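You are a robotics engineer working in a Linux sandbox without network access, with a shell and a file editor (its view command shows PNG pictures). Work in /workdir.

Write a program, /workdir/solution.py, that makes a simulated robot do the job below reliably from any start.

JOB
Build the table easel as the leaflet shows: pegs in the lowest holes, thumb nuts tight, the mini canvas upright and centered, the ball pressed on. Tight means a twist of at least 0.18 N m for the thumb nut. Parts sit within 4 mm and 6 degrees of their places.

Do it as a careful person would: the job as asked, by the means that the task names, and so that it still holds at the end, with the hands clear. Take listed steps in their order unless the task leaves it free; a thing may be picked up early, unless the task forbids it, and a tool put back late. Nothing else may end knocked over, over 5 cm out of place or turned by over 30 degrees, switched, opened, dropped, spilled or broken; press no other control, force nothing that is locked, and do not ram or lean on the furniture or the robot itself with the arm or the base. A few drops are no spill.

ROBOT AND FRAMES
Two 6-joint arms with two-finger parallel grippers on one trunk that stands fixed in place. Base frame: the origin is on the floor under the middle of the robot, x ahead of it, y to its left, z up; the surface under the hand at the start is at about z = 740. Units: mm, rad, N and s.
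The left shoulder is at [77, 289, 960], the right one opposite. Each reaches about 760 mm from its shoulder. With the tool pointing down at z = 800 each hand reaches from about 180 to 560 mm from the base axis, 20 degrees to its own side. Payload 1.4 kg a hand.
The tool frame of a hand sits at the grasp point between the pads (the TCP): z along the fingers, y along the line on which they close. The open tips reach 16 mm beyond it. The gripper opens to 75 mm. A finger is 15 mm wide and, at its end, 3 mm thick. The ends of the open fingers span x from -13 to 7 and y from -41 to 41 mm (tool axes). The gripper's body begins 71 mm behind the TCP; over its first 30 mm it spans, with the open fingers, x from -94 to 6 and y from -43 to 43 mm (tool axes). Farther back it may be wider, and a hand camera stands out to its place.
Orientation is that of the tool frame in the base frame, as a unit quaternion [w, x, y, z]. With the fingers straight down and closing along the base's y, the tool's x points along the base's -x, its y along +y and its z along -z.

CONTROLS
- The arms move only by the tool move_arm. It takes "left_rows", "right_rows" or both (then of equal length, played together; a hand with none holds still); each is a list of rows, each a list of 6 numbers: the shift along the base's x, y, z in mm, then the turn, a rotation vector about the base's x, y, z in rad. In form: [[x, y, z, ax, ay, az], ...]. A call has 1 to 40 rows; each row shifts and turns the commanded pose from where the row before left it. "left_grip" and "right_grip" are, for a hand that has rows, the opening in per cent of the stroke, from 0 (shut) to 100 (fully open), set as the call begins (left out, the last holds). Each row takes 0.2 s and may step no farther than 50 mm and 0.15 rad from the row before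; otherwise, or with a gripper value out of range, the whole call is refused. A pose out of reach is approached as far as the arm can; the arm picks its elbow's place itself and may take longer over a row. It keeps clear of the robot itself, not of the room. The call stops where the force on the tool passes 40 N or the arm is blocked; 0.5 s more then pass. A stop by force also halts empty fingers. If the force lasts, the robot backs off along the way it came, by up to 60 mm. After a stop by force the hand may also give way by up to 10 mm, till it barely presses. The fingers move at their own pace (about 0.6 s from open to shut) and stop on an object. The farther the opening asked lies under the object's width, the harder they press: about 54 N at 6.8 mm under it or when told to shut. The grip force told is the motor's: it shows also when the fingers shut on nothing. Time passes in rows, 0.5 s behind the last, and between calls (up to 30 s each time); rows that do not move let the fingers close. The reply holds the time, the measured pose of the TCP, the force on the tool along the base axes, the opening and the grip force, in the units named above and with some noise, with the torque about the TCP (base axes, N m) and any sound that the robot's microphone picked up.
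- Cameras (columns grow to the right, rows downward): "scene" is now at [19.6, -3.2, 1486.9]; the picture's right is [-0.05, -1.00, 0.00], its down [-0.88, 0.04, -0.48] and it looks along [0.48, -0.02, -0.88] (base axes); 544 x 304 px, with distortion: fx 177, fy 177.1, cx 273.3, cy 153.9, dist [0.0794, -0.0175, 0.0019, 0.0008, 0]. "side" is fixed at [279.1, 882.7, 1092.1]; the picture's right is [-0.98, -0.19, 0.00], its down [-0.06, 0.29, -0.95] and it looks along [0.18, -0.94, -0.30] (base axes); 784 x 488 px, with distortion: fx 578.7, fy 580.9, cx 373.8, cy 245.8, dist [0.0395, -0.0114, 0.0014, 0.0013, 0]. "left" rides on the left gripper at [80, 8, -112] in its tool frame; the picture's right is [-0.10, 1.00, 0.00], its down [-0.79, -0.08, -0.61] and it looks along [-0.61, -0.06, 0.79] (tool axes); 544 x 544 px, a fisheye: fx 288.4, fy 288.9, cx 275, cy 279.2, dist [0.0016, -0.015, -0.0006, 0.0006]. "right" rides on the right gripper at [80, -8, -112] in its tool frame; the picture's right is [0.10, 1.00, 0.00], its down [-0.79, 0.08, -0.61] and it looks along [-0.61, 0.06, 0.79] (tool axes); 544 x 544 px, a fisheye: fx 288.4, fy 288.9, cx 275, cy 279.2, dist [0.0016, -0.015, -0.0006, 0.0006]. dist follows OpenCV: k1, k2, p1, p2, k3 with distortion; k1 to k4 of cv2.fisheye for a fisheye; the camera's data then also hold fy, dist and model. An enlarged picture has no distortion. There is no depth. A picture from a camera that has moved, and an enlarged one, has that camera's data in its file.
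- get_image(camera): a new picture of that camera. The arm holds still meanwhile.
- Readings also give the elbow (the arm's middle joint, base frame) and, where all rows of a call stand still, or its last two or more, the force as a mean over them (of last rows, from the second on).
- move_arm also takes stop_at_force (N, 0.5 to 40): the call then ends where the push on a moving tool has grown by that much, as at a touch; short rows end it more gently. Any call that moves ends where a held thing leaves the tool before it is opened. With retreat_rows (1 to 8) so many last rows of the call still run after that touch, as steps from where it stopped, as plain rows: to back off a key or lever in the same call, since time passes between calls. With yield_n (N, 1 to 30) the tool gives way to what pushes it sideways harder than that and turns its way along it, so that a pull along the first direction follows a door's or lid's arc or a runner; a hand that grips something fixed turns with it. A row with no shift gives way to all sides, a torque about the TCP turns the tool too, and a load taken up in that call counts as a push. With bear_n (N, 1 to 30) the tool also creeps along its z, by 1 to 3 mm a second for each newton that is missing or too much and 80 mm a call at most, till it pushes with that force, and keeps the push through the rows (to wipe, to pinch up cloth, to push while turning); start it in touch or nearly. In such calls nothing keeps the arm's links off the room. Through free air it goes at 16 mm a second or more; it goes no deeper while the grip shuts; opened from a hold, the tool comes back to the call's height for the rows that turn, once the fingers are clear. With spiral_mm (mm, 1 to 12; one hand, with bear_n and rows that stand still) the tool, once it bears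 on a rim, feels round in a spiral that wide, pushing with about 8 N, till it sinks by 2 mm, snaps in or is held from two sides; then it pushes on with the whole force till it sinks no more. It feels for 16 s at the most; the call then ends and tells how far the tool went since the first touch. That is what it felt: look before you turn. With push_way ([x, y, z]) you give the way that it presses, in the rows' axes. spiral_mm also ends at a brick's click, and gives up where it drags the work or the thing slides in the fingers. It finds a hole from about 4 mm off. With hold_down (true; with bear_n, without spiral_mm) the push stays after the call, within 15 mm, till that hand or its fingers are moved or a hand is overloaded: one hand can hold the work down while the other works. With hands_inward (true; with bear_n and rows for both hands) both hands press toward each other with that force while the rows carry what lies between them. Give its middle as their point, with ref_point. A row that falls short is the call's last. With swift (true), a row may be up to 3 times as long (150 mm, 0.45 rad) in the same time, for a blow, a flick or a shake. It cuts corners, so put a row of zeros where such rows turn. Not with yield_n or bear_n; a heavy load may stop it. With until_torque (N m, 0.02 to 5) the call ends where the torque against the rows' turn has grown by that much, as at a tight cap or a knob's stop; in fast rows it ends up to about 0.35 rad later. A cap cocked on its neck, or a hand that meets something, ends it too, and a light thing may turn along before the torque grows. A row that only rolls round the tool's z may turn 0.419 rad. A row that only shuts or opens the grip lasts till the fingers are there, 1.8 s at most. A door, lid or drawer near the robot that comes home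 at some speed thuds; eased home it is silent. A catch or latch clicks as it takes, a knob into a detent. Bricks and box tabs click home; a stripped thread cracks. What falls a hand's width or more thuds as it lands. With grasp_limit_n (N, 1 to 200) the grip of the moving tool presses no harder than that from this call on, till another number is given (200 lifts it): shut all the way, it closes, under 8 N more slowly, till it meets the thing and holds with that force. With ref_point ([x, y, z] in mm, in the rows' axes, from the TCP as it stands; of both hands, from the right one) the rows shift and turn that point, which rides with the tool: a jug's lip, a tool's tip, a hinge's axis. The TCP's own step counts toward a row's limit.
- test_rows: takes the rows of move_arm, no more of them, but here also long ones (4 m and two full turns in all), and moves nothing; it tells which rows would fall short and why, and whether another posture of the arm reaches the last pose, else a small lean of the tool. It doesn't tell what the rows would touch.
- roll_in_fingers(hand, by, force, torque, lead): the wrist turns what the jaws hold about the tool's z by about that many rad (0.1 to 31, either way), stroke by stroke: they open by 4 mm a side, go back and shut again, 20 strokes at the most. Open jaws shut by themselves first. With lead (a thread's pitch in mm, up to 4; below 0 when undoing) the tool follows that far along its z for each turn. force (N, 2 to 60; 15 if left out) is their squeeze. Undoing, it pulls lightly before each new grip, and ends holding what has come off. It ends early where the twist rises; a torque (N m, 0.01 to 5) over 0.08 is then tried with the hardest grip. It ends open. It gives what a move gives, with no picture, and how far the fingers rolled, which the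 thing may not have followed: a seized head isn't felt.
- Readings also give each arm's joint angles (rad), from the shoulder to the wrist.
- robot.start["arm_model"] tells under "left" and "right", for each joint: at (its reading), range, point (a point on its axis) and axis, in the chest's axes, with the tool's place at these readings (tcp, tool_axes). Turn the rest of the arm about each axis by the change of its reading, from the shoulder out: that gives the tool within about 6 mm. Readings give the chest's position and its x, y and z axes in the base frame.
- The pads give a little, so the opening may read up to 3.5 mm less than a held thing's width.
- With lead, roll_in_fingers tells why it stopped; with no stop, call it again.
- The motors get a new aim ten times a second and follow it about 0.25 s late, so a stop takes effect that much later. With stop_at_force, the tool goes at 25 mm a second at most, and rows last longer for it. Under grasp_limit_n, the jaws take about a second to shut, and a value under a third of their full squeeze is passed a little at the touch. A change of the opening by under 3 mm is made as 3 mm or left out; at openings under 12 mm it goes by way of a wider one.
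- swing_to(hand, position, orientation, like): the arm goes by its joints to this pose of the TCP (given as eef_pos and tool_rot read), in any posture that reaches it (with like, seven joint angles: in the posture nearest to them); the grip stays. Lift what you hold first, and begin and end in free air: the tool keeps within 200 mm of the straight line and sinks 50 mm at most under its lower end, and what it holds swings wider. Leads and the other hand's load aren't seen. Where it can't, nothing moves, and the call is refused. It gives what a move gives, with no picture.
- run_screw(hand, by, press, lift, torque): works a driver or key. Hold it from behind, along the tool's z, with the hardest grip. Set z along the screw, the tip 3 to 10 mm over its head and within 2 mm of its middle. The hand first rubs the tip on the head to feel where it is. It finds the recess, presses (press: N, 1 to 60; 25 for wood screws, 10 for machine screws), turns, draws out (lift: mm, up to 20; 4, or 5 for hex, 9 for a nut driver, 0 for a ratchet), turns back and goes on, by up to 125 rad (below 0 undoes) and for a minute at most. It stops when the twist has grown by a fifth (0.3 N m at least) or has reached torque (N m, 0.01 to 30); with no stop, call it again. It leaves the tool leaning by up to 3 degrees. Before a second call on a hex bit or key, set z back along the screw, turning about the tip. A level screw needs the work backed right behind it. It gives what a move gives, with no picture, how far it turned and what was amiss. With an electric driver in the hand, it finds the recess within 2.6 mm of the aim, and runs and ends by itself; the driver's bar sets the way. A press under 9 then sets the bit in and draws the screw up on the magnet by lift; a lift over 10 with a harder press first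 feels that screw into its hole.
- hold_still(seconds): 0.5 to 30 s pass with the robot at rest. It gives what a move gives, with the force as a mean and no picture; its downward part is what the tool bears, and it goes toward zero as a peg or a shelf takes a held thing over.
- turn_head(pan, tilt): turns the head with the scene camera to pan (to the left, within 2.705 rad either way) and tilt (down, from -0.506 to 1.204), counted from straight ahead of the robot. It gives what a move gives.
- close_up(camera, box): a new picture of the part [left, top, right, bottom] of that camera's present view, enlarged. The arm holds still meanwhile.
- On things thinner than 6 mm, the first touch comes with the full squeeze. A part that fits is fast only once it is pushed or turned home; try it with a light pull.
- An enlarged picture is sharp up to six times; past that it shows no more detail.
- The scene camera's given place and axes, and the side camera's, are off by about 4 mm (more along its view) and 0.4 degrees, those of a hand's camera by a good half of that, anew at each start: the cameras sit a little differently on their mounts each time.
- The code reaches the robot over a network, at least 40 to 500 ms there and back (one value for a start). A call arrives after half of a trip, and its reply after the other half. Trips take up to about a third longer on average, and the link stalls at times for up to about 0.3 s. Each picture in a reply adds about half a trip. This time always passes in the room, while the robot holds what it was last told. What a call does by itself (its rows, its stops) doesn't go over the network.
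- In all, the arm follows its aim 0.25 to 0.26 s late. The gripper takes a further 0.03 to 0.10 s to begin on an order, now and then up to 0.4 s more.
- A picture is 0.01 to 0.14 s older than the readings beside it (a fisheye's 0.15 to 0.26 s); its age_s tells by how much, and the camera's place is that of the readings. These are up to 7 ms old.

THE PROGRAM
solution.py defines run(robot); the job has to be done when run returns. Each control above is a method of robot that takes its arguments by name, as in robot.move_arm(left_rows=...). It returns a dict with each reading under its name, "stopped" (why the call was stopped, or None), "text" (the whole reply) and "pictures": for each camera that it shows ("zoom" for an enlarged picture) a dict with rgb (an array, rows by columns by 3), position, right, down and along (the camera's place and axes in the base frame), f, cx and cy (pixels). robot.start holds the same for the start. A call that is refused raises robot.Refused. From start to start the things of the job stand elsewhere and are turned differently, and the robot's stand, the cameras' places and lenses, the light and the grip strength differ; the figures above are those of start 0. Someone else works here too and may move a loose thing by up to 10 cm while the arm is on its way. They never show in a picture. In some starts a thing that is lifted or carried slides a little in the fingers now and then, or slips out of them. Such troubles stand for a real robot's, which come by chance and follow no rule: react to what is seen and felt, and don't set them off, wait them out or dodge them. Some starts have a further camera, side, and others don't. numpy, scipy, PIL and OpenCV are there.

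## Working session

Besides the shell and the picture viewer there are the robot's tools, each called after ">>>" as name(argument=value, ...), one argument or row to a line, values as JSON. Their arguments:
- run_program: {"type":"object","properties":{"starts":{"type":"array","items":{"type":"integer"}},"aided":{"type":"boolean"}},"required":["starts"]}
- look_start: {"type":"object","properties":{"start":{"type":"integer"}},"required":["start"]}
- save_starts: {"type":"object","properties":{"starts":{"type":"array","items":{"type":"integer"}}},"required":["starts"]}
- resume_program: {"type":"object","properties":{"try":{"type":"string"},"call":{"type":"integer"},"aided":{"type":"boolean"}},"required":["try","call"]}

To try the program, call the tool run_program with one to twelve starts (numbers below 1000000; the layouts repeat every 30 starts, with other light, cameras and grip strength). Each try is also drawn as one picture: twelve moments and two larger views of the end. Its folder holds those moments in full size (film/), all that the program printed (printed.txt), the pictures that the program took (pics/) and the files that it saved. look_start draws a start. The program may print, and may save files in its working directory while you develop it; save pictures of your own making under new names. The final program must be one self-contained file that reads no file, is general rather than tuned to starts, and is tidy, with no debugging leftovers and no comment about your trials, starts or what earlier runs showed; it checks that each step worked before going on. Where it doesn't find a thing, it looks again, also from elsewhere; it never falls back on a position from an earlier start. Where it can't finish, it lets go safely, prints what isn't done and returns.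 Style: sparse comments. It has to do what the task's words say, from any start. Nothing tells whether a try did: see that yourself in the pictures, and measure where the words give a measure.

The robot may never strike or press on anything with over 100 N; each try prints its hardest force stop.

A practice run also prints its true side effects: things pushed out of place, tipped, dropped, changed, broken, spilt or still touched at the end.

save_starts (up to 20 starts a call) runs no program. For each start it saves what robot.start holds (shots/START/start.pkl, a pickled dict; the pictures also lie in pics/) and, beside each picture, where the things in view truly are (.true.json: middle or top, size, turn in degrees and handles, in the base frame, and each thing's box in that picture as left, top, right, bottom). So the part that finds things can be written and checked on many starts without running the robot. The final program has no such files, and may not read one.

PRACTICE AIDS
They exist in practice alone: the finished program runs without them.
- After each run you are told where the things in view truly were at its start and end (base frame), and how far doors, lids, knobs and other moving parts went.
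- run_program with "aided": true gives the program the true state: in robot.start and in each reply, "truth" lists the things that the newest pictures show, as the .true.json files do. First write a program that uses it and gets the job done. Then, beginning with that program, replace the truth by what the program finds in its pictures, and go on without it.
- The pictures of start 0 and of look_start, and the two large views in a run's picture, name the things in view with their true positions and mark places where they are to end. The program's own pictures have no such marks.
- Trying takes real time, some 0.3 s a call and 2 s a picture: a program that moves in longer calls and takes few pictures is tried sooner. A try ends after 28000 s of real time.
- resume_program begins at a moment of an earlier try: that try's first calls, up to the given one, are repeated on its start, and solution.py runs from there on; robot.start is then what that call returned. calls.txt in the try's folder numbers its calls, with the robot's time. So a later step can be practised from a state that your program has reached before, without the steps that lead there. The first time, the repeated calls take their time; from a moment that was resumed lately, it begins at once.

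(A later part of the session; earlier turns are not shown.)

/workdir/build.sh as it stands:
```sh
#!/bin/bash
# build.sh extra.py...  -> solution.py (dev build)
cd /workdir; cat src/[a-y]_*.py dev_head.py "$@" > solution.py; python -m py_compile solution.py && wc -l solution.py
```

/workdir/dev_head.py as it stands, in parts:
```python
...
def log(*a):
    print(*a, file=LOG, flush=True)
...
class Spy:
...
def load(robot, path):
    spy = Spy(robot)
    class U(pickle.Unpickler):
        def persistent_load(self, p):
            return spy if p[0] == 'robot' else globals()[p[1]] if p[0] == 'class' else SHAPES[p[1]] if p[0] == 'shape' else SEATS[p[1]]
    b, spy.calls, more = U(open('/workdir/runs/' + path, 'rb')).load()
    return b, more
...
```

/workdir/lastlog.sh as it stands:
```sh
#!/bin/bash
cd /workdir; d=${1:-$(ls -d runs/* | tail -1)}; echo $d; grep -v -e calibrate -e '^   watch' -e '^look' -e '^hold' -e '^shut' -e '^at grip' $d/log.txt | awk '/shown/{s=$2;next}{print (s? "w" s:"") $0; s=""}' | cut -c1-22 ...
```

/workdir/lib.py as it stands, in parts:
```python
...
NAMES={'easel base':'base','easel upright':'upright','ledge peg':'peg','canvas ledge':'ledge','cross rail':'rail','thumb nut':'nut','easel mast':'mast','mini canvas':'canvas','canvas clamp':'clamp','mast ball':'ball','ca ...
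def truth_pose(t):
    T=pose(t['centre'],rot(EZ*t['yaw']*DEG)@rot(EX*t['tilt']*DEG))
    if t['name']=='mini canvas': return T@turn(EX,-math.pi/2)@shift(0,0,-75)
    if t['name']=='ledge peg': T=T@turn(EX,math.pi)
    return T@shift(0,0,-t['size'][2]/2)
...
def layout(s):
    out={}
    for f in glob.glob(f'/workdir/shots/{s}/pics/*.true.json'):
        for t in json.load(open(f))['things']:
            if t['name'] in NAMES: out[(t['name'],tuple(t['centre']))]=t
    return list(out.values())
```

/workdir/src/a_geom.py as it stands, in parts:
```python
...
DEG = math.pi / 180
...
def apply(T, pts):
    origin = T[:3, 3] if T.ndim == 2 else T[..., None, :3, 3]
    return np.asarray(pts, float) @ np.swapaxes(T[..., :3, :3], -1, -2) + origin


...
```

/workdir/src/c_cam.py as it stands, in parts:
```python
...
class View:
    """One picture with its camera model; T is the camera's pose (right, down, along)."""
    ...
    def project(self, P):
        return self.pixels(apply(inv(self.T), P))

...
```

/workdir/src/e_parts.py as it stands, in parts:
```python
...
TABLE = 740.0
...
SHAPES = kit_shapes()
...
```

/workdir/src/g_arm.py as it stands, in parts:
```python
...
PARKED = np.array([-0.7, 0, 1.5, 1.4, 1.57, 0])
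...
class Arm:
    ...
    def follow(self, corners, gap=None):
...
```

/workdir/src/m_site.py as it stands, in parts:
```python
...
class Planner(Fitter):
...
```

```bash
cd /workdir; for d in $(ls -d runs/* | tail -2); do ./lastlog.sh $d | grep -v '  read'; done
```

```text
runs/016_start0
SITE [365. -50. 740.] 90.0 28.85746388556721
put None [-0.32  0.26  0.73] [ 0.51  0.35  1.18 -0.05 -0.34  0.18]
put None [ 0.04 -0.44  2.42] [-0.93 -0.06 -0.29  0.23  0.34  0.21]
BASE ('left', np.float64(0.5308124689838603))
put None [-4.05  4.63  4.37] [-0.71  0.61  1.81  0.03  0.36 -0.06]
SAVED 0 call 81
DIRECT upright left 2.37 [[0.0, 1.0, 0.0, 0.0], [0.26, 0.0, -0.97, 11.01], [-0.97, 0.0, -0.26, 97.95]]
eye 730 50 2.74 221 [-0.02  0.79 -0.61] [ 0.98 -0.05 -0.17]
w1 sight [ 0.07 -4.17 37.58 -0.7  -0.61  0.47] at 24.0 [0.18 0.3  1.08]
SAVED 0h call 94
w2 sight [ 2.17 -0.29 29.62 -0.07 -0.5   0.3 ] at 24.0 [0.1 0.5 0.4]
w3 sight [ 2.05 -0.18 27.93 -0.   -0.5   0.22] at 24.0 [-1.4  1.6  1.1]
w4 sight [ 0.86 -0.6  27.74 -0.04 -0.36  0.25] at 24.0 [-0.2  1.8  1.1]
w5 sight [-0.34 -0.61 21.68 -0.12  0.36  0.03] at 24.0 [-0.9  1.   1.9]
w6 sight [-0.86 -0.74  0.39 -0.45  0.17  0.27] at 8 [-3.86  2.99  4.84]
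HOME True
w7after [-1.12 -0.69  1.09 -1.2  -0.19  0.43]
[('base', [366.0, -45.0, 764.0], 90.0, 0), ('upright', [430.0, 271.0, 748.0], 2.0, 90), ('upright', [375.0, -110.0, 848.0], 90.0, 11)]
SAVED 1 call 116
DIRECT upright left 1.39 [[0.0, 1.0, 0.0, 0.0], [0.38, 0.0, -0.92, 11.08], [-0.92, 0.0, -0.38, 76.59]]
eye 791 36 2.66 247 [-0.02  0.89 -0.45] [ 0.99 -0.06 -0.14]
w8 sight [ 0.88  0.87 38.98  0.85  0.03  2.87] at 24.0 [-0.06  1.03  1.39]
SAVED 1h call 129
w9 sight [-0.84 -0.16 27.37  0.14  0.1  -2.78] at 24.0 [-0.9 -0.1  0.6]
w10 sight [-0.35 -0.53 21.99 -0.05 -0.39 -0.43] at 24.0 [-0.7  1.9  0.5]
w11 sight [ 0.03 -0.15  1.5  -0.6  -0.01  0.5 ] at 8 [-3.73  1.44  4.5 ]
w12 sight [-0.23 -0.19  1.62 -0.76  0.3   0.98] at 8 [-5.15 -0.04  6.29]
w13 sight [-0.31 -0.2   0.98 -0.41  0.29  1.59] at 8 [-7.62  1.23  8.92]
HOME True
w14after [-0.9  -0.38  1.75 -0.85 -0.17  0.88]
[('base', [372.0, -46.0, 764.0], 89.0, 0), ('upright', [384.0, 19.0, 848.0], 89.0, 11), ('upright', [380.0, -111.0, 848.0], 89.0, 11)]
SAVED 2 call 151
DIRECT peg right 1.9 [[-0.0, 1.0, 0.0, -0.0], [-0.13, -0.0, 0.99, -11.65], [0.99, -0.0, 0.13, 1.47]]
eye 692 22 2.52 264 [ 0.41 -0.86 -0.29] [ 0.38  0.38 -0.84]
w15 sight [  0.81 -38.89   1.22   0.12  -0.69   0.21] at 24.8 [0.1  0.02 0.6 ]
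SAVED 2h call 164
w16 sight [ -0.3  -27.34  -0.51   0.5   -0.28   0.43] at 24.8 [ 3.7  1.  -0.3]
w17 sight [ -0.17 -20.51  -0.48  -0.08   0.23   0.42] at 24.8 [4.5 0.6 0.3]
w18 sight [-0.21 -0.83 -0.44 -0.06 -0.29 -0.15] at 8 [5.07 0.4  0.9 ]
HOME True
w19after [ 0.34 -0.71 -0.73  0.6   0.1  -0.88]
[('base', [372.0, -46.0, 764.0], 89.0, 0), ('peg', [392.0, -112.0, 803.0], 91.0, 82), ('peg', [469.0, -359.0, 747.0], -79.0, 90)]
SAVED 3 call 180
DIRECT peg right 1000.75 [[0.0, -1.0, 0.0, -0.0], [0.0, 0.0, 1.0, -11.0], [-1.0, 0.0, 0.0, 3.0]]
STAGED ('right', np.float64(2.5), array([ 526.46, -277.7 ,  747.  ]))
put None [0.54 0.58 2.89] [-0.2   0.75  0.45  0.28 -0.06  0.09]
DIRECT peg right 1.75 [[-0.0, 1.0, 0.0, -0.0], [-0.0, -0.0, 1.0, -11.0], [1.0, 0.0, 0.0, 3.0]]
    self.pick(thing, plan)
    ~~~~~~~~~^^^^^^^^^^^^^
  File "solution.py", line 1271, in pick
    raise Trouble(f"the {thing.kind} isn't where it was")
<run_path>.Trouble: the peg isn't where it was
runs/016_start3
SITE [335.  50. 740.] 180.0 19.504415573304335
put None [0.54 0.05 3.18] [-1.11 -0.42  0.83 -0.24 -0.15 -0.04]
BASE ('left', np.float64(0.1308996938995747))
put None [-2.05  1.67  1.4 ] [ 0.2  -0.23  0.93  0.08 -0.01  0.08]
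SAVED 0 call 66
DIRECT upright left 0.5 [[0.0, 1.0, 0.0, 0.0], [0.0, 0.0, -1.0, 10.0], [-1.0, 0.0, -0.0, 72.0]]
eye 743 12 2.6 215 [-0.3   0.51 -0.81] [-0.08 -0.98 -0.16]
w1 sight [ 0.82  0.28 37.33  0.34  0.1   0.3 ] at 24.0 [0.59 0.21 0.78]
SAVED 0h call 80
w2 sight [-0.24  0.2  26.91 -0.02 -0.28 -0.01] at 24.0 [ 0.2 -0.3  1.2]
w3 sight [-0.34  0.07 20.04 -0.07 -0.13 -0.13] at 24.0 [ 0.9 -0.2 -0.7]
w4 sight [-0.04  0.33  0.4   0.4   0.16 -0.21] at 8 [-1.1   0.34  3.42]
HOME True
w5after [-0.19  0.34  0.42 -0.64  0.    0.13]
[('base', [336.0, 48.0, 764.0], -180.0, 0), ('upright', [363.0, 415.0, 748.0], 0.0, 90), ('upright', [401.0, 59.0, 848.0], 0.0, 11)]
SAVED 1 call 96
DIRECT upright left 0.64 [[0.0, 1.0, 0.0, 0.0], [0.0, 0.0, -1.0, 10.0], [-1.0, 0.0, -0.0, 72.0]]
    self.pick(thing, plan)
    ~~~~~~~~~^^^^^^^^^^^^^
  File "solution.py", line 1271, in pick
    raise Trouble(f"the {thing.kind} isn't where it was")
<run_path>.Trouble: the upright isn't where it was
```

```bash
cd /workdir && cat > x9.py <<'E'
def run(robot):
    b = Planner(Spy(robot))
    for a in b.arms: a.follow([PARKED])
    robot.turn_head(pan=0, tilt=1.07)
    r = robot.get_image(camera='scene'); full = r['pictures']['scene']; v = View(full)
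    uv = v.project([(x, y, TABLE) for x in (150, 850) for y in (-600, 0, 620)]); lo, hi = uv.min(0), uv.max(0); log(uv, lo, hi)
    pics = []
    for i in range(2):
        for j in range(2):
            a = lo + (hi - lo) * (i / 2, j / 2) - 4; c = lo + (hi - lo) * ((i + 1) / 2, (j + 1) / 2) + 4
            z = robot.close_up(camera='scene', box=[int(x) for x in (*a, *c)])['pictures']['zoom']; pics.append(z); log(z['rgb'].shape, z['f'], z['cx'], z['cy'])
    pickle.dump(dict(full=full, pics=pics, truth=r['truth']), open('survey.pkl', 'wb'))
E
./build.sh x9.py; python - <<'E'
exec(open('/workdir/lib.py').read())
import collections
R=collections.defaultdict(list)
for s in range(20):
    L=layout(s); bx=[t for t in L if t['name']=='peg holder'][0]['centre']
    for t in L: R[NAMES[t['name']]].append([*t['centre'][:2],t['centre'][0]-bx[0],t['centre'][1]-bx[1]])
for k,v in R.items(): print(k,len(v),np.min(v,0),np.max(v,0))
E
```

```text
1737 solution.py
base 20 [336.   5.  42. 333.] [564. 237. 204. 433.]
upright 40 [283. 271.  16. 600.] [566. 545. 205. 712.]
peg 40 [ 188. -443.  -72. -157.] [685. 257. 325. 407.]
ledge 20 [ 289. -468.  -28. -118.] [574. 128. 240. 328.]
rail 20 [ 285. -391.   25. -123.] [606.  38. 249. 188.]
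mast 20 [231. 235. -43. 585.] [397. 565.   8. 716.]
canvas 20 [508. 306. 193. 578.] [738. 535. 361. 708.]
clamp 20 [ 296. -453.  -64. -153.] [723. 138. 313. 356.]
nut 40 [ 242. -395.  -68. -145.] [707. 191. 347. 341.]
ball 20 [ 260. -291.  -52.  -84.] [729. 244. 319. 402.]
block 20 [ 260. -350.    0.    0.] [ 410. -150.    0.    0.]
holder 8 [510. 322. 193. 578.] [587. 468. 327. 708.]
```

>>> run_program(
  starts=[31,32,33,34,35,36,37,38,39,40],
  aided=true,
)

```text
start 31: the program ran to its end; ended at 10 s after 8 calls; force stops 0; side effects: none; picture: runs/017_start31/film.png
truly, at the start (base frame, mm): easel base middle [551.0, 133.0, 764.0], turned 5.0 degrees; easel upright middle [566.0, 399.0, 748.0], turned -11.0 degrees; ledge peg middle [392.0, -389.0, 747.0], turned -2.0 degrees; easel upright middle [451.0, 337.0, 748.0], turned 12.0 degrees; ledge peg middle [378.0, 53.0, 747.0], turned -51.0 degrees; canvas ledge middle [574.0, -83.0, 750.0], turned 20.0 degrees; cross rail middle [549.0, -243.0, 748.0], turned 17.0 degrees; easel mast middle [378.0, 291.0, 746.0], turned 0.0 degrees; mini canvas middle [738.0, 366.0, 821.0], turned -99.0 degrees; canvas clamp middle [723.0, 56.0, 753.0], turned -112.0 degrees; thumb nut middle [494.0, -326.0, 747.0], turned -168.0 degrees; thumb nut middle [420.0, -159.0, 747.0], turned 130.0 degrees; mast ball middle [729.0, -206.0, 751.0], turned -16.0 degrees; peg holder middle [410.0, -300.0, 755.0], turned -90.0 degrees; wine charm box middle [430.0, -740.0, 753.0], turned -82.0 degrees
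truly, at the end (base frame, mm): easel base middle [551.0, 133.0, 764.0], turned 5.0 degrees; easel upright middle [566.0, 399.0, 748.0], turned -11.0 degrees; ledge peg middle [392.0, -389.0, 747.0], turned -2.0 degrees; easel upright middle [451.0, 337.0, 748.0], turned 12.0 degrees; ledge peg middle [378.0, 53.0, 747.0], turned -51.0 degrees; canvas ledge middle [574.0, -83.0, 750.0], turned 20.0 degrees; cross rail middle [549.0, -243.0, 748.0], turned 17.0 degrees; easel mast middle [378.0, 291.0, 746.0], turned 0.0 degrees; mini canvas middle [738.0, 366.0, 821.0], turned -99.0 degrees; canvas clamp middle [723.0, 56.0, 753.0], turned -112.0 degrees; thumb nut middle [494.0, -326.0, 747.0], turned -168.0 degrees; thumb nut middle [420.0, -159.0, 747.0], turned 130.0 degrees; mast ball middle [729.0, -206.0, 751.0], turned -16.0 degrees; peg holder middle [410.0, -300.0, 755.0], turned -90.0 degrees; wine charm box middle [430.0, -740.0, 753.0], turned -82.0 degrees

start 32: the program ran to its end; ended at 13 s after 8 calls; force stops 0; side effects: none; picture: runs/017_start32/film.png
truly, at the start (base frame, mm): easel base middle [517.0, 110.0, 764.0], turned -87.0 degrees; easel upright middle [418.0, 458.0, 748.0], turned -3.0 degrees; ledge peg middle [388.0, -104.0, 747.0], turned 152.0 degrees; easel upright middle [565.0, 392.0, 748.0], turned -6.0 degrees; ledge peg middle [440.0, -213.0, 747.0], turned 76.0 degrees; canvas ledge middle [533.0, -52.0, 750.0], turned 3.0 degrees; cross rail middle [580.0, -152.0, 748.0], turned -13.0 degrees; easel mast middle [347.0, 341.0, 746.0], turned -3.0 degrees; mini canvas middle [721.0, 381.0, 821.0], turned -85.0 degrees; canvas clamp middle [296.0, -123.0, 753.0], turned -178.0 degrees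; thumb nut middle [362.0, -43.0, 747.0], turned -45.0 degrees; thumb nut middle [468.0, -362.0, 747.0], turned -4.0 degrees; mast ball middle [523.0, -291.0, 751.0], turned -48.0 degrees; peg holder middle [360.0, -250.0, 755.0], turned -90.0 degrees
truly, at the end (base frame, mm): easel base middle [517.0, 110.0, 764.0], turned -87.0 degrees; easel upright middle [418.0, 458.0, 748.0], turned -3.0 degrees; ledge peg middle [388.0, -104.0, 747.0], turned 152.0 degrees; easel upright middle [565.0, 392.0, 748.0], turned -6.0 degrees; ledge peg middle [440.0, -213.0, 747.0], turned 76.0 degrees; canvas ledge middle [533.0, -52.0, 750.0], turned 3.0 degrees; cross rail middle [580.0, -152.0, 748.0], turned -13.0 degrees; easel mast middle [347.0, 341.0, 746.0], turned -3.0 degrees; mini canvas middle [721.0, 381.0, 821.0], turned -85.0 degrees; canvas clamp middle [296.0, -123.0, 753.0], turned -178.0 degrees; thumb nut middle [362.0, -43.0, 747.0], turned -45.0 degrees; thumb nut middle [468.0, -362.0, 747.0], turned -4.0 degrees; mast ball middle [523.0, -291.0, 751.0], turned -48.0 degrees; peg holder middle [360.0, -250.0, 755.0], turned -90.0 degrees; wine charm box middle [380.0, -690.0, 753.0], turned -82.0 degrees; varnish jar middle [380.0, -790.0, 760.0], turned -90.0 degrees

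start 33: the program ran to its end; ended at 12 s after 8 calls; force stops 0; side effects: none; picture: runs/017_start33/film.png
truly, at the start (base frame, mm): easel base middle [486.0, 133.0, 764.0], turned -156.0 degrees; easel upright middle [363.0, 415.0, 748.0], turned 0.0 degrees; ledge peg middle [492.0, -24.0, 747.0], turned -146.0 degrees; easel upright middle [436.0, 426.0, 748.0], turned 24.0 degrees; ledge peg middle [395.0, -169.0, 747.0], turned 33.0 degrees; canvas ledge middle [410.0, -91.0, 750.0], turned 179.0 degrees; cross rail middle [527.0, -323.0, 748.0], turned 169.0 degrees; easel mast middle [302.0, 467.0, 746.0], turned 3.0 degrees; mini canvas middle [600.0, 466.0, 821.0], turned -121.0 degrees; canvas clamp middle [589.0, -83.0, 753.0], turned 146.0 degrees; thumb nut middle [445.0, -241.0, 747.0], turned -155.0 degrees; thumb nut middle [311.0, -10.0, 747.0], turned 108.0 degrees; mast ball middle [389.0, -232.0, 751.0], turned 161.0 degrees; peg holder middle [310.0, -200.0, 755.0], turned -90.0 degrees
truly, at the end (base frame, mm): easel base middle [486.0, 133.0, 764.0], turned -156.0 degrees; easel upright middle [363.0, 415.0, 748.0], turned 0.0 degrees; ledge peg middle [492.0, -24.0, 747.0], turned -146.0 degrees; easel upright middle [436.0, 426.0, 748.0], turned 24.0 degrees; ledge peg middle [395.0, -169.0, 747.0], turned 33.0 degrees; canvas ledge middle [410.0, -91.0, 750.0], turned 179.0 degrees; cross rail middle [527.0, -323.0, 748.0], turned 169.0 degrees; easel mast middle [302.0, 467.0, 746.0], turned 3.0 degrees; mini canvas middle [600.0, 466.0, 821.0], turned -121.0 degrees; canvas clamp middle [589.0, -83.0, 753.0], turned 146.0 degrees; thumb nut middle [445.0, -241.0, 747.0], turned -155.0 degrees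; thumb nut middle [311.0, -10.0, 747.0], turned 108.0 degrees; mast ball middle [389.0, -232.0, 751.0], turned 161.0 degrees; wine charm box middle [330.0, -640.0, 753.0], turned -82.0 degrees; varnish jar middle [330.0, -740.0, 760.0], turned -90.0 degrees; brush box middle [440.0, -680.0, 751.0], turned -92.0 degrees

start 34: the program ran to its end; ended at 13 s after 8 calls; force stops 0; side effects: none; picture: runs/017_start34/film.png
truly, at the start (base frame, mm): easel base middle [564.0, 191.0, 764.0], turned -1.0 degrees; easel upright middle [504.0, 469.0, 748.0], turned -1.0 degrees; ledge peg middle [318.0, 257.0, 747.0], turned 81.0 degrees; easel upright middle [441.0, 514.0, 748.0], turned 10.0 degrees; ledge peg middle [305.0, -113.0, 747.0], turned -107.0 degrees; canvas ledge middle [332.0, 25.0, 750.0], turned -91.0 degrees; cross rail middle [476.0, 38.0, 748.0], turned -20.0 degrees; easel mast middle [368.0, 565.0, 746.0], turned 1.0 degrees; mini canvas middle [652.0, 497.0, 821.0], turned -114.0 degrees; canvas clamp middle [604.0, -155.0, 753.0], turned 76.0 degrees; thumb nut middle [432.0, -110.0, 747.0], turned 76.0 degrees; thumb nut middle [584.0, -246.0, 747.0], turned 10.0 degrees; mast ball middle [540.0, -67.0, 751.0], turned -75.0 degrees; peg holder middle [360.0, -150.0, 755.0], turned -90.0 degrees
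truly, at the end (base frame, mm): easel base middle [564.0, 191.0, 764.0], turned -1.0 degrees; easel upright middle [504.0, 469.0, 748.0], turned -1.0 degrees; ledge peg middle [318.0, 257.0, 747.0], turned 81.0 degrees; easel upright middle [441.0, 514.0, 748.0], turned 10.0 degrees; ledge peg middle [305.0, -113.0, 747.0], turned -107.0 degrees; canvas ledge middle [332.0, 25.0, 750.0], turned -91.0 degrees; cross rail middle [476.0, 38.0, 748.0], turned -20.0 degrees; easel mast middle [368.0, 565.0, 746.0], turned 1.0 degrees; mini canvas middle [652.0, 497.0, 821.0], turned -114.0 degrees; canvas clamp middle [604.0, -155.0, 753.0], turned 76.0 degrees; thumb nut middle [432.0, -110.0, 747.0], turned 76.0 degrees; thumb nut middle [584.0, -246.0, 747.0], turned 10.0 degrees; mast ball middle [540.0, -67.0, 751.0], turned -75.0 degrees; wine charm box middle [380.0, -590.0, 753.0], turned -82.0 degrees; varnish jar middle [380.0, -690.0, 760.0], turned -90.0 degrees; brush box middle [490.0, -630.0, 751.0], turned -92.0 degrees

start 35: the program ran to its end; ended at 9 s after 8 calls; force stops 0; side effects: none; picture: runs/017_start35/film.png
truly, at the start (base frame, mm): easel base middle [536.0, 176.0, 764.0], turned 61.0 degrees; easel upright middle [392.0, 446.0, 748.0], turned -10.0 degrees; ledge peg middle [371.0, 83.0, 747.0], turned 152.0 degrees; easel upright middle [457.0, 476.0, 748.0], turned 1.0 degrees; ledge peg middle [315.0, 114.0, 747.0], turned 146.0 degrees; canvas ledge middle [472.0, -24.0, 750.0], turned 2.0 degrees; cross rail middle [481.0, -147.0, 748.0], turned 5.0 degrees; easel mast middle [337.0, 494.0, 746.0], turned 2.0 degrees; mini canvas middle [611.0, 493.0, 821.0], turned -63.0 degrees; canvas clamp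 middle [297.0, -127.0, 753.0], turned -4.0 degrees; thumb nut middle [618.0, -210.0, 747.0], turned 117.0 degrees; thumb nut middle [480.0, -233.0, 747.0], turned -147.0 degrees; mast ball middle [620.0, -64.0, 751.0], turned -145.0 degrees; wine charm box middle [380.0, -640.0, 753.0], turned -82.0 degrees; peg holder middle [360.0, -200.0, 755.0], turned -90.0 degrees; varnish jar middle [380.0, -740.0, 760.0], turned -90.0 degrees
truly, at the end (base frame, mm): easel base middle [536.0, 176.0, 764.0], turned 61.0 degrees; easel upright middle [392.0, 446.0, 748.0], turned -10.0 degrees; ledge peg middle [371.0, 83.0, 747.0], turned 152.0 degrees; easel upright middle [457.0, 476.0, 748.0], turned 1.0 degrees; ledge peg middle [315.0, 114.0, 747.0], turned 146.0 degrees; canvas ledge middle [472.0, -24.0, 750.0], turned 2.0 degrees; cross rail middle [481.0, -147.0, 748.0], turned 5.0 degrees; easel mast middle [337.0, 494.0, 746.0], turned 2.0 degrees; mini canvas middle [611.0, 493.0, 821.0], turned -63.0 degrees; canvas clamp middle [297.0, -127.0, 753.0], turned -4.0 degrees; thumb nut middle [618.0, -210.0, 747.0], turned 117.0 degrees; thumb nut middle [480.0, -233.0, 747.0], turned -147.0 degrees; mast ball middle [620.0, -64.0, 751.0], turned -145.0 degrees; wine charm box middle [380.0, -640.0, 753.0], turned -82.0 degrees; varnish jar middle [380.0, -740.0, 760.0], turned -90.0 degrees; peg holder middle [360.0, -200.0, 755.0], turned -90.0 degrees

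start 36: the program ran to its end; ended at 11 s after 8 calls; force stops 0; side effects: none; picture: runs/017_start36/film.png
truly, at the start (base frame, mm): easel base middle [547.0, 183.0, 764.0], turned 2.0 degrees; easel upright middle [468.0, 400.0, 748.0], turned 5.0 degrees; ledge peg middle [367.0, 25.0, 747.0], turned 24.0 degrees; easel upright middle [515.0, 436.0, 748.0], turned 0.0 degrees; ledge peg middle [493.0, -357.0, 747.0], turned -157.0 degrees; canvas ledge middle [523.0, 4.0, 750.0], turned -1.0 degrees; cross rail middle [538.0, -119.0, 748.0], turned -6.0 degrees; easel mast middle [397.0, 387.0, 746.0], turned -3.0 degrees; mini canvas middle [614.0, 456.0, 821.0], turned -71.0 degrees; canvas clamp middle [665.0, -204.0, 753.0], turned -130.0 degrees; thumb nut middle [589.0, -60.0, 747.0], turned 115.0 degrees; thumb nut middle [684.0, -13.0, 747.0], turned -173.0 degrees; mast ball middle [359.0, -62.0, 751.0], turned 40.0 degrees; wine charm box middle [430.0, -640.0, 753.0], turned -82.0 degrees; peg holder middle [410.0, -200.0, 755.0], turned -90.0 degrees; varnish jar middle [430.0, -740.0, 760.0], turned -90.0 degrees
truly, at the end (base frame, mm): easel base middle [547.0, 183.0, 764.0], turned 2.0 degrees; easel upright middle [468.0, 400.0, 748.0], turned 5.0 degrees; ledge peg middle [367.0, 25.0, 747.0], turned 24.0 degrees; easel upright middle [515.0, 436.0, 748.0], turned 0.0 degrees; ledge peg middle [493.0, -357.0, 747.0], turned -157.0 degrees; canvas ledge middle [523.0, 4.0, 750.0], turned -1.0 degrees; cross rail middle [538.0, -119.0, 748.0], turned -6.0 degrees; easel mast middle [397.0, 387.0, 746.0], turned -3.0 degrees; mini canvas middle [614.0, 456.0, 821.0], turned -71.0 degrees; canvas clamp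 middle [665.0, -204.0, 753.0], turned -130.0 degrees; thumb nut middle [589.0, -60.0, 747.0], turned 115.0 degrees; thumb nut middle [684.0, -13.0, 747.0], turned -173.0 degrees; mast ball middle [359.0, -62.0, 751.0], turned 40.0 degrees; wine charm box middle [430.0, -640.0, 753.0], turned -82.0 degrees; varnish jar middle [430.0, -740.0, 760.0], turned -90.0 degrees; peg holder middle [410.0, -200.0, 755.0], turned -90.0 degrees

start 37: the program ran to its end; ended at 9 s after 8 calls; force stops 0; side effects: none; picture: runs/017_start37/film.png
truly, at the start (base frame, mm): easel base middle [488.0, 184.0, 764.0], turned -138.0 degrees; easel upright middle [347.0, 457.0, 748.0], turned 3.0 degrees; ledge peg middle [422.0, -200.0, 747.0], turned 87.0 degrees; easel upright middle [410.0, 448.0, 748.0], turned -5.0 degrees; ledge peg middle [445.0, -118.0, 747.0], turned -41.0 degrees; canvas ledge middle [289.0, 128.0, 750.0], turned 85.0 degrees; cross rail middle [357.0, -28.0, 748.0], turned -7.0 degrees; easel mast middle [292.0, 498.0, 746.0], turned 4.0 degrees; mini canvas middle [510.0, 468.0, 821.0], turned -108.0 degrees; canvas clamp middle [522.0, -37.0, 753.0], turned -139.0 degrees; thumb nut middle [267.0, -126.0, 747.0], turned 54.0 degrees; thumb nut middle [618.0, -75.0, 747.0], turned -154.0 degrees; mast ball middle [612.0, -5.0, 751.0], turned -87.0 degrees; peg holder middle [310.0, -200.0, 755.0], turned -90.0 degrees; wine charm box middle [330.0, -640.0, 753.0], turned -82.0 degrees; canvas holder middle [510.0, 468.0, 755.0], turned -108.0 degrees
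truly, at the end (base frame, mm): easel base middle [488.0, 184.0, 764.0], turned -138.0 degrees; easel upright middle [347.0, 457.0, 748.0], turned 3.0 degrees; ledge peg middle [422.0, -200.0, 747.0], turned 87.0 degrees; easel upright middle [410.0, 448.0, 748.0], turned -5.0 degrees; ledge peg middle [445.0, -118.0, 747.0], turned -41.0 degrees; canvas ledge middle [289.0, 128.0, 750.0], turned 85.0 degrees; cross rail middle [357.0, -28.0, 748.0], turned -7.0 degrees; easel mast middle [292.0, 498.0, 746.0], turned 4.0 degrees; mini canvas middle [510.0, 468.0, 821.0], turned -108.0 degrees; canvas clamp middle [522.0, -37.0, 753.0], turned -139.0 degrees; thumb nut middle [267.0, -126.0, 747.0], turned 54.0 degrees; thumb nut middle [618.0, -75.0, 747.0], turned -154.0 degrees; mast ball middle [612.0, -5.0, 751.0], turned -87.0 degrees; wine charm box middle [330.0, -640.0, 753.0], turned -82.0 degrees; canvas holder middle [510.0, 468.0, 755.0], turned -108.0 degrees; varnish jar middle [330.0, -740.0, 760.0], turned -90.0 degrees

start 38: the program ran to its end; ended at 12 s after 8 calls; force stops 0; side effects: none; picture: runs/017_start38/film.png
truly, at the start (base frame, mm): easel base middle [336.0, 140.0, 764.0], turned -171.0 degrees; easel upright middle [284.0, 445.0, 748.0], turned -1.0 degrees; ledge peg middle [188.0, 57.0, 747.0], turned 15.0 degrees; easel upright middle [360.0, 410.0, 748.0], turned -24.0 degrees; ledge peg middle [397.0, -271.0, 747.0], turned -88.0 degrees; canvas ledge middle [347.0, -32.0, 750.0], turned 173.0 degrees; cross rail middle [285.0, -159.0, 748.0], turned -6.0 degrees; easel mast middle [236.0, 414.0, 746.0], turned -4.0 degrees; mini canvas middle [582.0, 366.0, 821.0], turned -84.0 degrees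; canvas clamp middle [517.0, -300.0, 753.0], turned 179.0 degrees; thumb nut middle [581.0, -156.0, 747.0], turned 120.0 degrees; thumb nut middle [315.0, -395.0, 747.0], turned 10.0 degrees; mast ball middle [516.0, 10.0, 751.0], turned 67.0 degrees; peg holder middle [260.0, -250.0, 755.0], turned -90.0 degrees; wine charm box middle [280.0, -690.0, 753.0], turned -82.0 degrees; brush box middle [390.0, -730.0, 751.0], turned -92.0 degrees
truly, at the end (base frame, mm): easel base middle [336.0, 140.0, 764.0], turned -171.0 degrees; easel upright middle [284.0, 445.0, 748.0], turned -1.0 degrees; ledge peg middle [188.0, 57.0, 747.0], turned 15.0 degrees; easel upright middle [360.0, 410.0, 748.0], turned -24.0 degrees; ledge peg middle [397.0, -271.0, 747.0], turned -88.0 degrees; canvas ledge middle [347.0, -32.0, 750.0], turned 173.0 degrees; cross rail middle [285.0, -159.0, 748.0], turned -6.0 degrees; easel mast middle [236.0, 414.0, 746.0], turned -4.0 degrees; mini canvas middle [582.0, 366.0, 821.0], turned -84.0 degrees; canvas clamp middle [517.0, -300.0, 753.0], turned 179.0 degrees; thumb nut middle [581.0, -156.0, 747.0], turned 120.0 degrees; thumb nut middle [315.0, -395.0, 747.0], turned 10.0 degrees; mast ball middle [516.0, 10.0, 751.0], turned 67.0 degrees; wine charm box middle [280.0, -690.0, 753.0], turned -82.0 degrees; peg holder middle [260.0, -250.0, 755.0], turned -90.0 degrees; brush box middle [390.0, -730.0, 751.0], turned -92.0 degrees

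start 39: the program ran to its end; ended at 8 s after 8 calls; force stops 0; side effects: none; picture: runs/017_start39/film.png
truly, at the start (base frame, mm): easel base middle [402.0, 237.0, 764.0], turned -124.0 degrees; easel upright middle [498.0, 482.0, 748.0], turned -1.0 degrees; ledge peg middle [312.0, -65.0, 747.0], turned 113.0 degrees; easel upright middle [407.0, 483.0, 748.0], turned 9.0 degrees; ledge peg middle [618.0, -172.0, 747.0], turned -94.0 degrees; canvas ledge middle [430.0, 24.0, 750.0], turned -167.0 degrees; cross rail middle [435.0, -72.0, 748.0], turned 178.0 degrees; easel mast middle [329.0, 561.0, 746.0], turned 1.0 degrees; mini canvas middle [678.0, 510.0, 821.0], turned -118.0 degrees; canvas clamp middle [363.0, -250.0, 753.0], turned -109.0 degrees; thumb nut middle [630.0, 191.0, 747.0], turned -11.0 degrees; thumb nut middle [650.0, -69.0, 747.0], turned -12.0 degrees; mast ball middle [645.0, 244.0, 751.0], turned 34.0 degrees; wine charm box middle [380.0, -590.0, 753.0], turned -82.0 degrees; peg holder middle [360.0, -150.0, 755.0], turned -90.0 degrees; varnish jar middle [380.0, -690.0, 760.0], turned -90.0 degrees
truly, at the end (base frame, mm): easel base middle [402.0, 237.0, 764.0], turned -124.0 degrees; easel upright middle [498.0, 482.0, 748.0], turned -1.0 degrees; ledge peg middle [312.0, -65.0, 747.0], turned 113.0 degrees; easel upright middle [407.0, 483.0, 748.0], turned 9.0 degrees; ledge peg middle [618.0, -172.0, 747.0], turned -94.0 degrees; canvas ledge middle [430.0, 24.0, 750.0], turned -167.0 degrees; cross rail middle [435.0, -72.0, 748.0], turned 178.0 degrees; easel mast middle [329.0, 561.0, 746.0], turned 1.0 degrees; mini canvas middle [678.0, 510.0, 821.0], turned -118.0 degrees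; canvas clamp middle [363.0, -250.0, 753.0], turned -109.0 degrees; thumb nut middle [630.0, 191.0, 747.0], turned -11.0 degrees; thumb nut middle [650.0, -69.0, 747.0], turned -12.0 degrees; mast ball middle [645.0, 244.0, 751.0], turned 34.0 degrees; wine charm box middle [380.0, -590.0, 753.0], turned -82.0 degrees; varnish jar middle [380.0, -690.0, 760.0], turned -90.0 degrees; brush box middle [490.0, -630.0, 751.0], turned -92.0 degrees

start 40: the program ran to its end; ended at 13 s after 8 calls; force stops 0; side effects: none; picture: runs/017_start40/film.png
truly, at the start (base frame, mm): easel base middle [433.0, 93.0, 764.0], turned 96.0 degrees; easel upright middle [342.0, 312.0, 748.0], turned -6.0 degrees; ledge peg middle [339.0, -432.0, 747.0], turned 65.0 degrees; easel upright middle [430.0, 380.0, 748.0], turned -10.0 degrees; ledge peg middle [605.0, -144.0, 747.0], turned 116.0 degrees; canvas ledge middle [435.0, -95.0, 750.0], turned -175.0 degrees; cross rail middle [415.0, -196.0, 748.0], turned 20.0 degrees; easel mast middle [270.0, 386.0, 746.0], turned 4.0 degrees; mini canvas middle [537.0, 400.0, 821.0], turned -73.0 degrees; canvas clamp middle [590.0, -251.0, 753.0], turned -103.0 degrees; thumb nut middle [257.0, 41.0, 747.0], turned 44.0 degrees; thumb nut middle [437.0, -277.0, 747.0], turned 96.0 degrees; mast ball middle [276.0, -135.0, 751.0], turned -45.0 degrees; peg holder middle [310.0, -300.0, 755.0], turned -90.0 degrees; canvas holder middle [538.0, 400.0, 755.0], turned -73.0 degrees
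truly, at the end (base frame, mm): easel base middle [433.0, 93.0, 764.0], turned 96.0 degrees; easel upright middle [342.0, 312.0, 748.0], turned -6.0 degrees; ledge peg middle [339.0, -432.0, 747.0], turned 65.0 degrees; easel upright middle [430.0, 380.0, 748.0], turned -10.0 degrees; ledge peg middle [605.0, -144.0, 747.0], turned 116.0 degrees; canvas ledge middle [435.0, -95.0, 750.0], turned -175.0 degrees; cross rail middle [415.0, -196.0, 748.0], turned 20.0 degrees; easel mast middle [270.0, 386.0, 746.0], turned 4.0 degrees; mini canvas middle [537.0, 400.0, 821.0], turned -73.0 degrees; canvas clamp middle [590.0, -251.0, 753.0], turned -103.0 degrees; thumb nut middle [257.0, 41.0, 747.0], turned 44.0 degrees; thumb nut middle [437.0, -277.0, 747.0], turned 96.0 degrees; mast ball middle [276.0, -135.0, 751.0], turned -45.0 degrees; peg holder middle [310.0, -300.0, 755.0], turned -90.0 degrees; wine charm box middle [330.0, -740.0, 753.0], turned -82.0 degrees; canvas holder middle [538.0, 400.0, 755.0], turned -73.0 degrees
```

```bash
cd /workdir; cat runs/*_start31/log.txt
```

```text
[[477.51 237.46]
 [273.42 233.21]
 [ 63.23 236.69]
 [409.52  70.33]
 [273.66  71.93]
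 [133.62  70.05]] [63.23 70.05] [477.51 237.46]
(307, 544, 3) 613.3 542.1 264.9
(307, 544, 3) 613.3 542.1 46.1
(307, 544, 3) 613.3 19.3 264.9
(307, 544, 3) 613.0 19.3 46.1
```

```bash
cd /workdir && cat > t_mos.py <<'E'
exec(open('/workdir/lib.py').read())
ims=[]
for s in (31,34,38,39):
    d=pickle.load(open(f'runs/017_start{s}/survey.pkl','rb')); views=[View(p) for p in d['pics']]
    X,Y=np.meshgrid(np.arange(900,140,-1.5),np.arange(680,-620,-1.5),indexing='ij'); P=np.dstack([X,Y,0*X+TABLE])
    v=View(d['full']); im=cv2.remap(v.rgb,v.project(P).astype(np.float32),None,cv2.INTER_LINEAR)//2
    for v in views:
        uv=v.project(P).astype(np.float32); ok=((uv>0)&(uv<(v.w-1,v.h-1))).all(-1)
        im[ok]=cv2.remap(v.rgb,uv,None,cv2.INTER_LINEAR)[ok]
    ims.append(im)
cv2.imwrite('tmp/a.png',np.vstack([np.hstack(ims[:2]),np.hstack(ims[2:])])[...,::-1])
E
python t_mos.py
```

```text
(no output)
```

View /workdir/tmp/a.png

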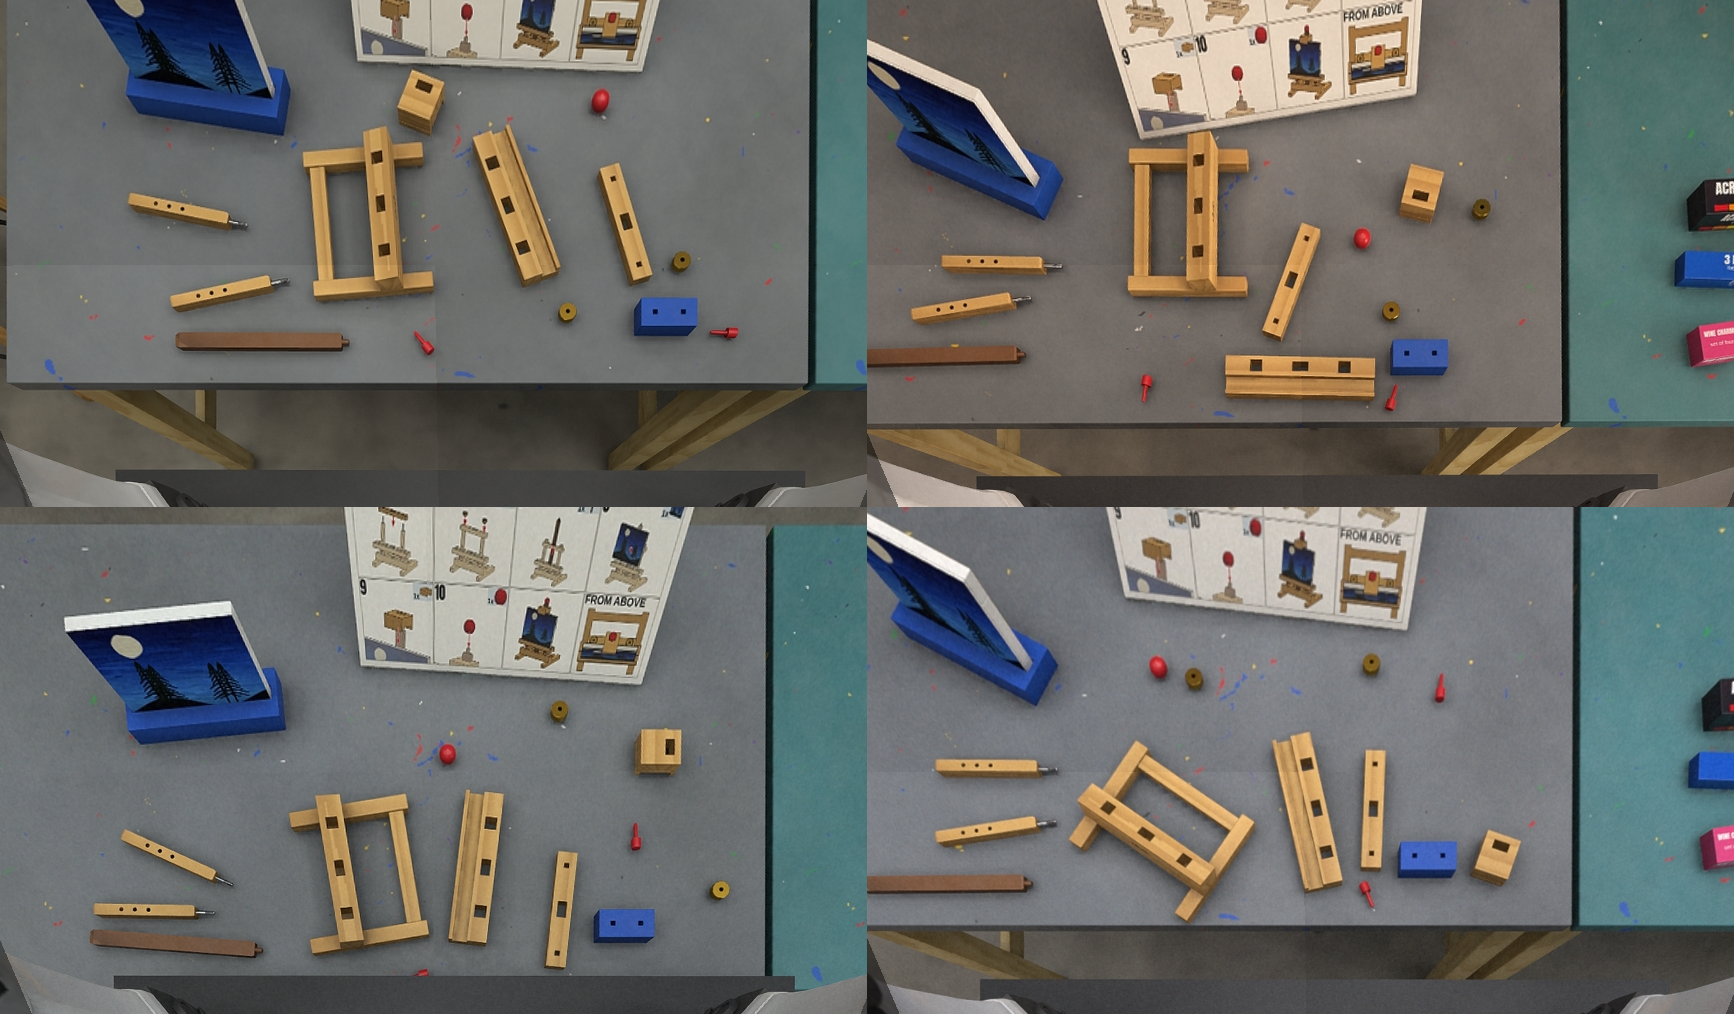

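```bash
cd /workdir && cat > t_col.py <<'E'
exec(open('/workdir/lib.py').read())
import collections
R=collections.defaultdict(list)
for s in range(31,41):
    d=pickle.load(open(f'runs/017_start{s}/survey.pkl','rb')); views=[View(p) for p in d['pics']]
    X,Y=np.meshgrid(np.arange(150,900,1.5),np.arange(-600,700,1.5),indexing='ij'); P=np.dstack([X,Y,0*X+TABLE]); im=np.zeros(X.shape+(3,),np.float32)
    for v in views:
        uv=v.project(P).astype(np.float32); ok=((uv>0)&(uv<(v.w-1,v.h-1))).all(-1); im[ok]=cv2.remap(v.smooth,uv,None,cv2.INTER_LINEAR)[ok]
    tab=np.median(im[(X>330)&(X<620)&(Y>-350)&(Y<600)],0); im=im/tab; tot=im.sum(2)+.2
    F=np.dstack([(im[...,0]-im[...,2])/tot,(im[...,0]-im[...,1])/tot,im.mean(2)]); eye=views[0].T[:3,3]; allm=np.zeros(X.shape,np.uint8)
    for t in layout(s-30):
        k=NAMES[t['name']]; m=np.zeros(X.shape,np.uint8)
        for h in SHAPES[k].hulls:
            p=apply(truth_pose(t),h); p=eye+(p-eye)*((TABLE-eye[2])/(p[:,2:]-eye[2])); q=((p[:,1::-1]-(-600,150))/1.5).astype(np.int32); cv2.fillConvexPoly(m,cv2.convexHull(q),1)
        allm|=m
        m=cv2.dilate(m,np.ones((5,5)))>0; f=F[m]; f=f[np.hypot(f[:,0],f[:,1])>.09] if k!='canvas' else f; R[k].append(f)
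    R['table'].append(F[(X>330)&(X<620)&(Y>-350)&(Y<600)&(cv2.dilate(allm,np.ones((15,15)))==0)])
    R['leaflet'].append(F[(X>840)&(Y>-200)&(Y<50)&(F[...,2]>1.2)])
    print(s,tab,np.median(R['mast'][-1],0),np.median(R['base'][-1],0),np.median(R['nut'][-1],0),np.median(R['ball'][-1],0),np.median(R['block'][-1],0))
for k,v in R.items():
    v=np.vstack(v); print(k,*np.percentile(v,[2,15,50,85,98],0).T,np.percentile(np.arctan2(v[:,1],v[:,0])/DEG,[2,15,50,85,98]).round())
E
python t_col.py
```

```text
31 [110.38 112.22 109.91] [0.2  0.12 0.79] [0.23 0.1  1.21] [0.33 0.11 0.88] [0.43 0.44 0.58] [-0.34 -0.1   0.93]
32 [146.72 139.44 132.46] [0.18 0.11 0.8 ] [0.22 0.1  1.16] [0.3  0.1  0.69] [0.39 0.4  0.74] [-0.33 -0.09  0.94]
33 [116.84 113.   108.11] [0.16 0.1  0.85] [0.22 0.1  1.23] [0.32 0.1  1.14] [0.45 0.47 0.67] [-0.35 -0.09  0.94]
34 [114.   105.39  97.69] [0.21 0.12 0.73] [0.23 0.09 1.21] [0.3  0.08 0.54] [0.42 0.43 0.85] [-0.35 -0.1   0.99]
35 [150.   142.   135.19] [0.18 0.11 0.82] [0.2  0.08 1.25] [0.31 0.1  0.66] [0.4  0.41 0.77] [-0.33 -0.09  0.96]
36 [117.44 114.21 107.5 ] [0.19 0.12 0.8 ] [0.23 0.1  1.21] [0.31 0.11 0.73] [0.43 0.45 0.79] [-0.36 -0.1   0.99]
37 [113.42 112.39 110.72] [0.18 0.11 0.8 ] [0.23 0.1  1.22] [0.32 0.11 0.7 ] [0.39 0.4  0.77] [-0.33 -0.09  0.95]
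38 [109.88 114.5  115.87] [0.18 0.11 0.77] [0.22 0.1  1.22] [0.32 0.1  1.04] [0.43 0.44 0.71] [-0.32 -0.09  0.91]
39 [122.06 123.81 125.47] [0.19 0.12 0.77] [0.22 0.1  1.26] [0.33 0.11 0.66] [0.41 0.43 0.68] [-0.32 -0.09  0.96]
40 [122.37 122.49 119.56] [0.18 0.11 0.77] [0.21 0.09 1.31] [0.32 0.1  0.72] [0.43 0.45 0.7 ] [-0.34 -0.1   1.  ]
base [0.11 0.18 0.22 0.25 0.33] [0.05 0.08 0.1  0.11 0.16] [0.38 0.68 1.22 1.38 1.48] [19. 22. 24. 25. 27.]
upright [0.1  0.17 0.21 0.24 0.34] [0.04 0.06 0.09 0.11 0.15] [0.42 0.57 1.26 1.39 1.49] [18. 22. 23. 25. 27.]
peg [0.07 0.13 0.33 0.44 0.53] [0.08 0.14 0.34 0.46 0.55] [0.34 0.53 0.75 0.94 1.08] [45. 46. 46. 47. 48.]
ledge [0.12 0.18 0.21 0.24 0.35] [0.05 0.08 0.09 0.11 0.16] [0.35 0.79 1.21 1.39 1.51] [20. 22. 23. 25. 27.]
rail [0.1  0.16 0.21 0.23 0.36] [0.04 0.06 0.09 0.1  0.17] [0.35 0.68 1.35 1.45 1.54] [17. 21. 23. 24. 27.]
mast [0.1  0.16 0.18 0.2  0.25] [0.06 0.1  0.11 0.12 0.15] [0.25 0.43 0.78 0.84 0.89] [30. 31. 32. 33. 34.]
canvas [-0.51 -0.46 -0.37 -0.01  0.04] [-0.15 -0.14 -0.1   0.    0.02] [0.09 0.26 0.58 1.12 2.02] [-177. -169. -163.    8.  174.]
clamp [0.1  0.18 0.22 0.25 0.37] [0.05 0.07 0.09 0.11 0.17] [0.34 0.61 1.28 1.42 1.52] [20. 22. 23. 25. 27.]
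nut [0.1  0.21 0.31 0.36 0.45] [0.03 0.07 0.1  0.12 0.21] [0.15 0.4  0.68 1.03 1.42] [14. 16. 18. 20. 29.]
ball [0.07 0.18 0.41 0.49 0.52] [0.08 0.19 0.43 0.51 0.54] [0.38 0.51 0.73 0.97 1.15] [45. 46. 46. 47. 48.]
block [-0.45 -0.37 -0.34 -0.3  -0.13] [-0.12 -0.1  -0.09 -0.08 -0.03] [0.29 0.41 0.95 1.   1.03] [-167. -165. -164. -164. -163.]
table [-0.02 -0.01 -0.01 -0.    0.  ] [-0.01 -0.   -0.    0.    0.01] [0.79 0.95 1.02 1.06 1.11] [-178. -171. -159.  119.  178.]
leaflet [0.   0.01 0.03 0.04 0.09] [-0.    0.    0.01  0.02  0.04] [1.24 1.55 1.68 1.91 2.03] [-27.  16.  23.  26.  31.]
holder [-0.47 -0.41 -0.37 -0.29 -0.11] [-0.16 -0.14 -0.11 -0.09 -0.03] [0.08 0.35 0.61 0.78 0.97] [-171. -165. -163. -157. -149.]
```

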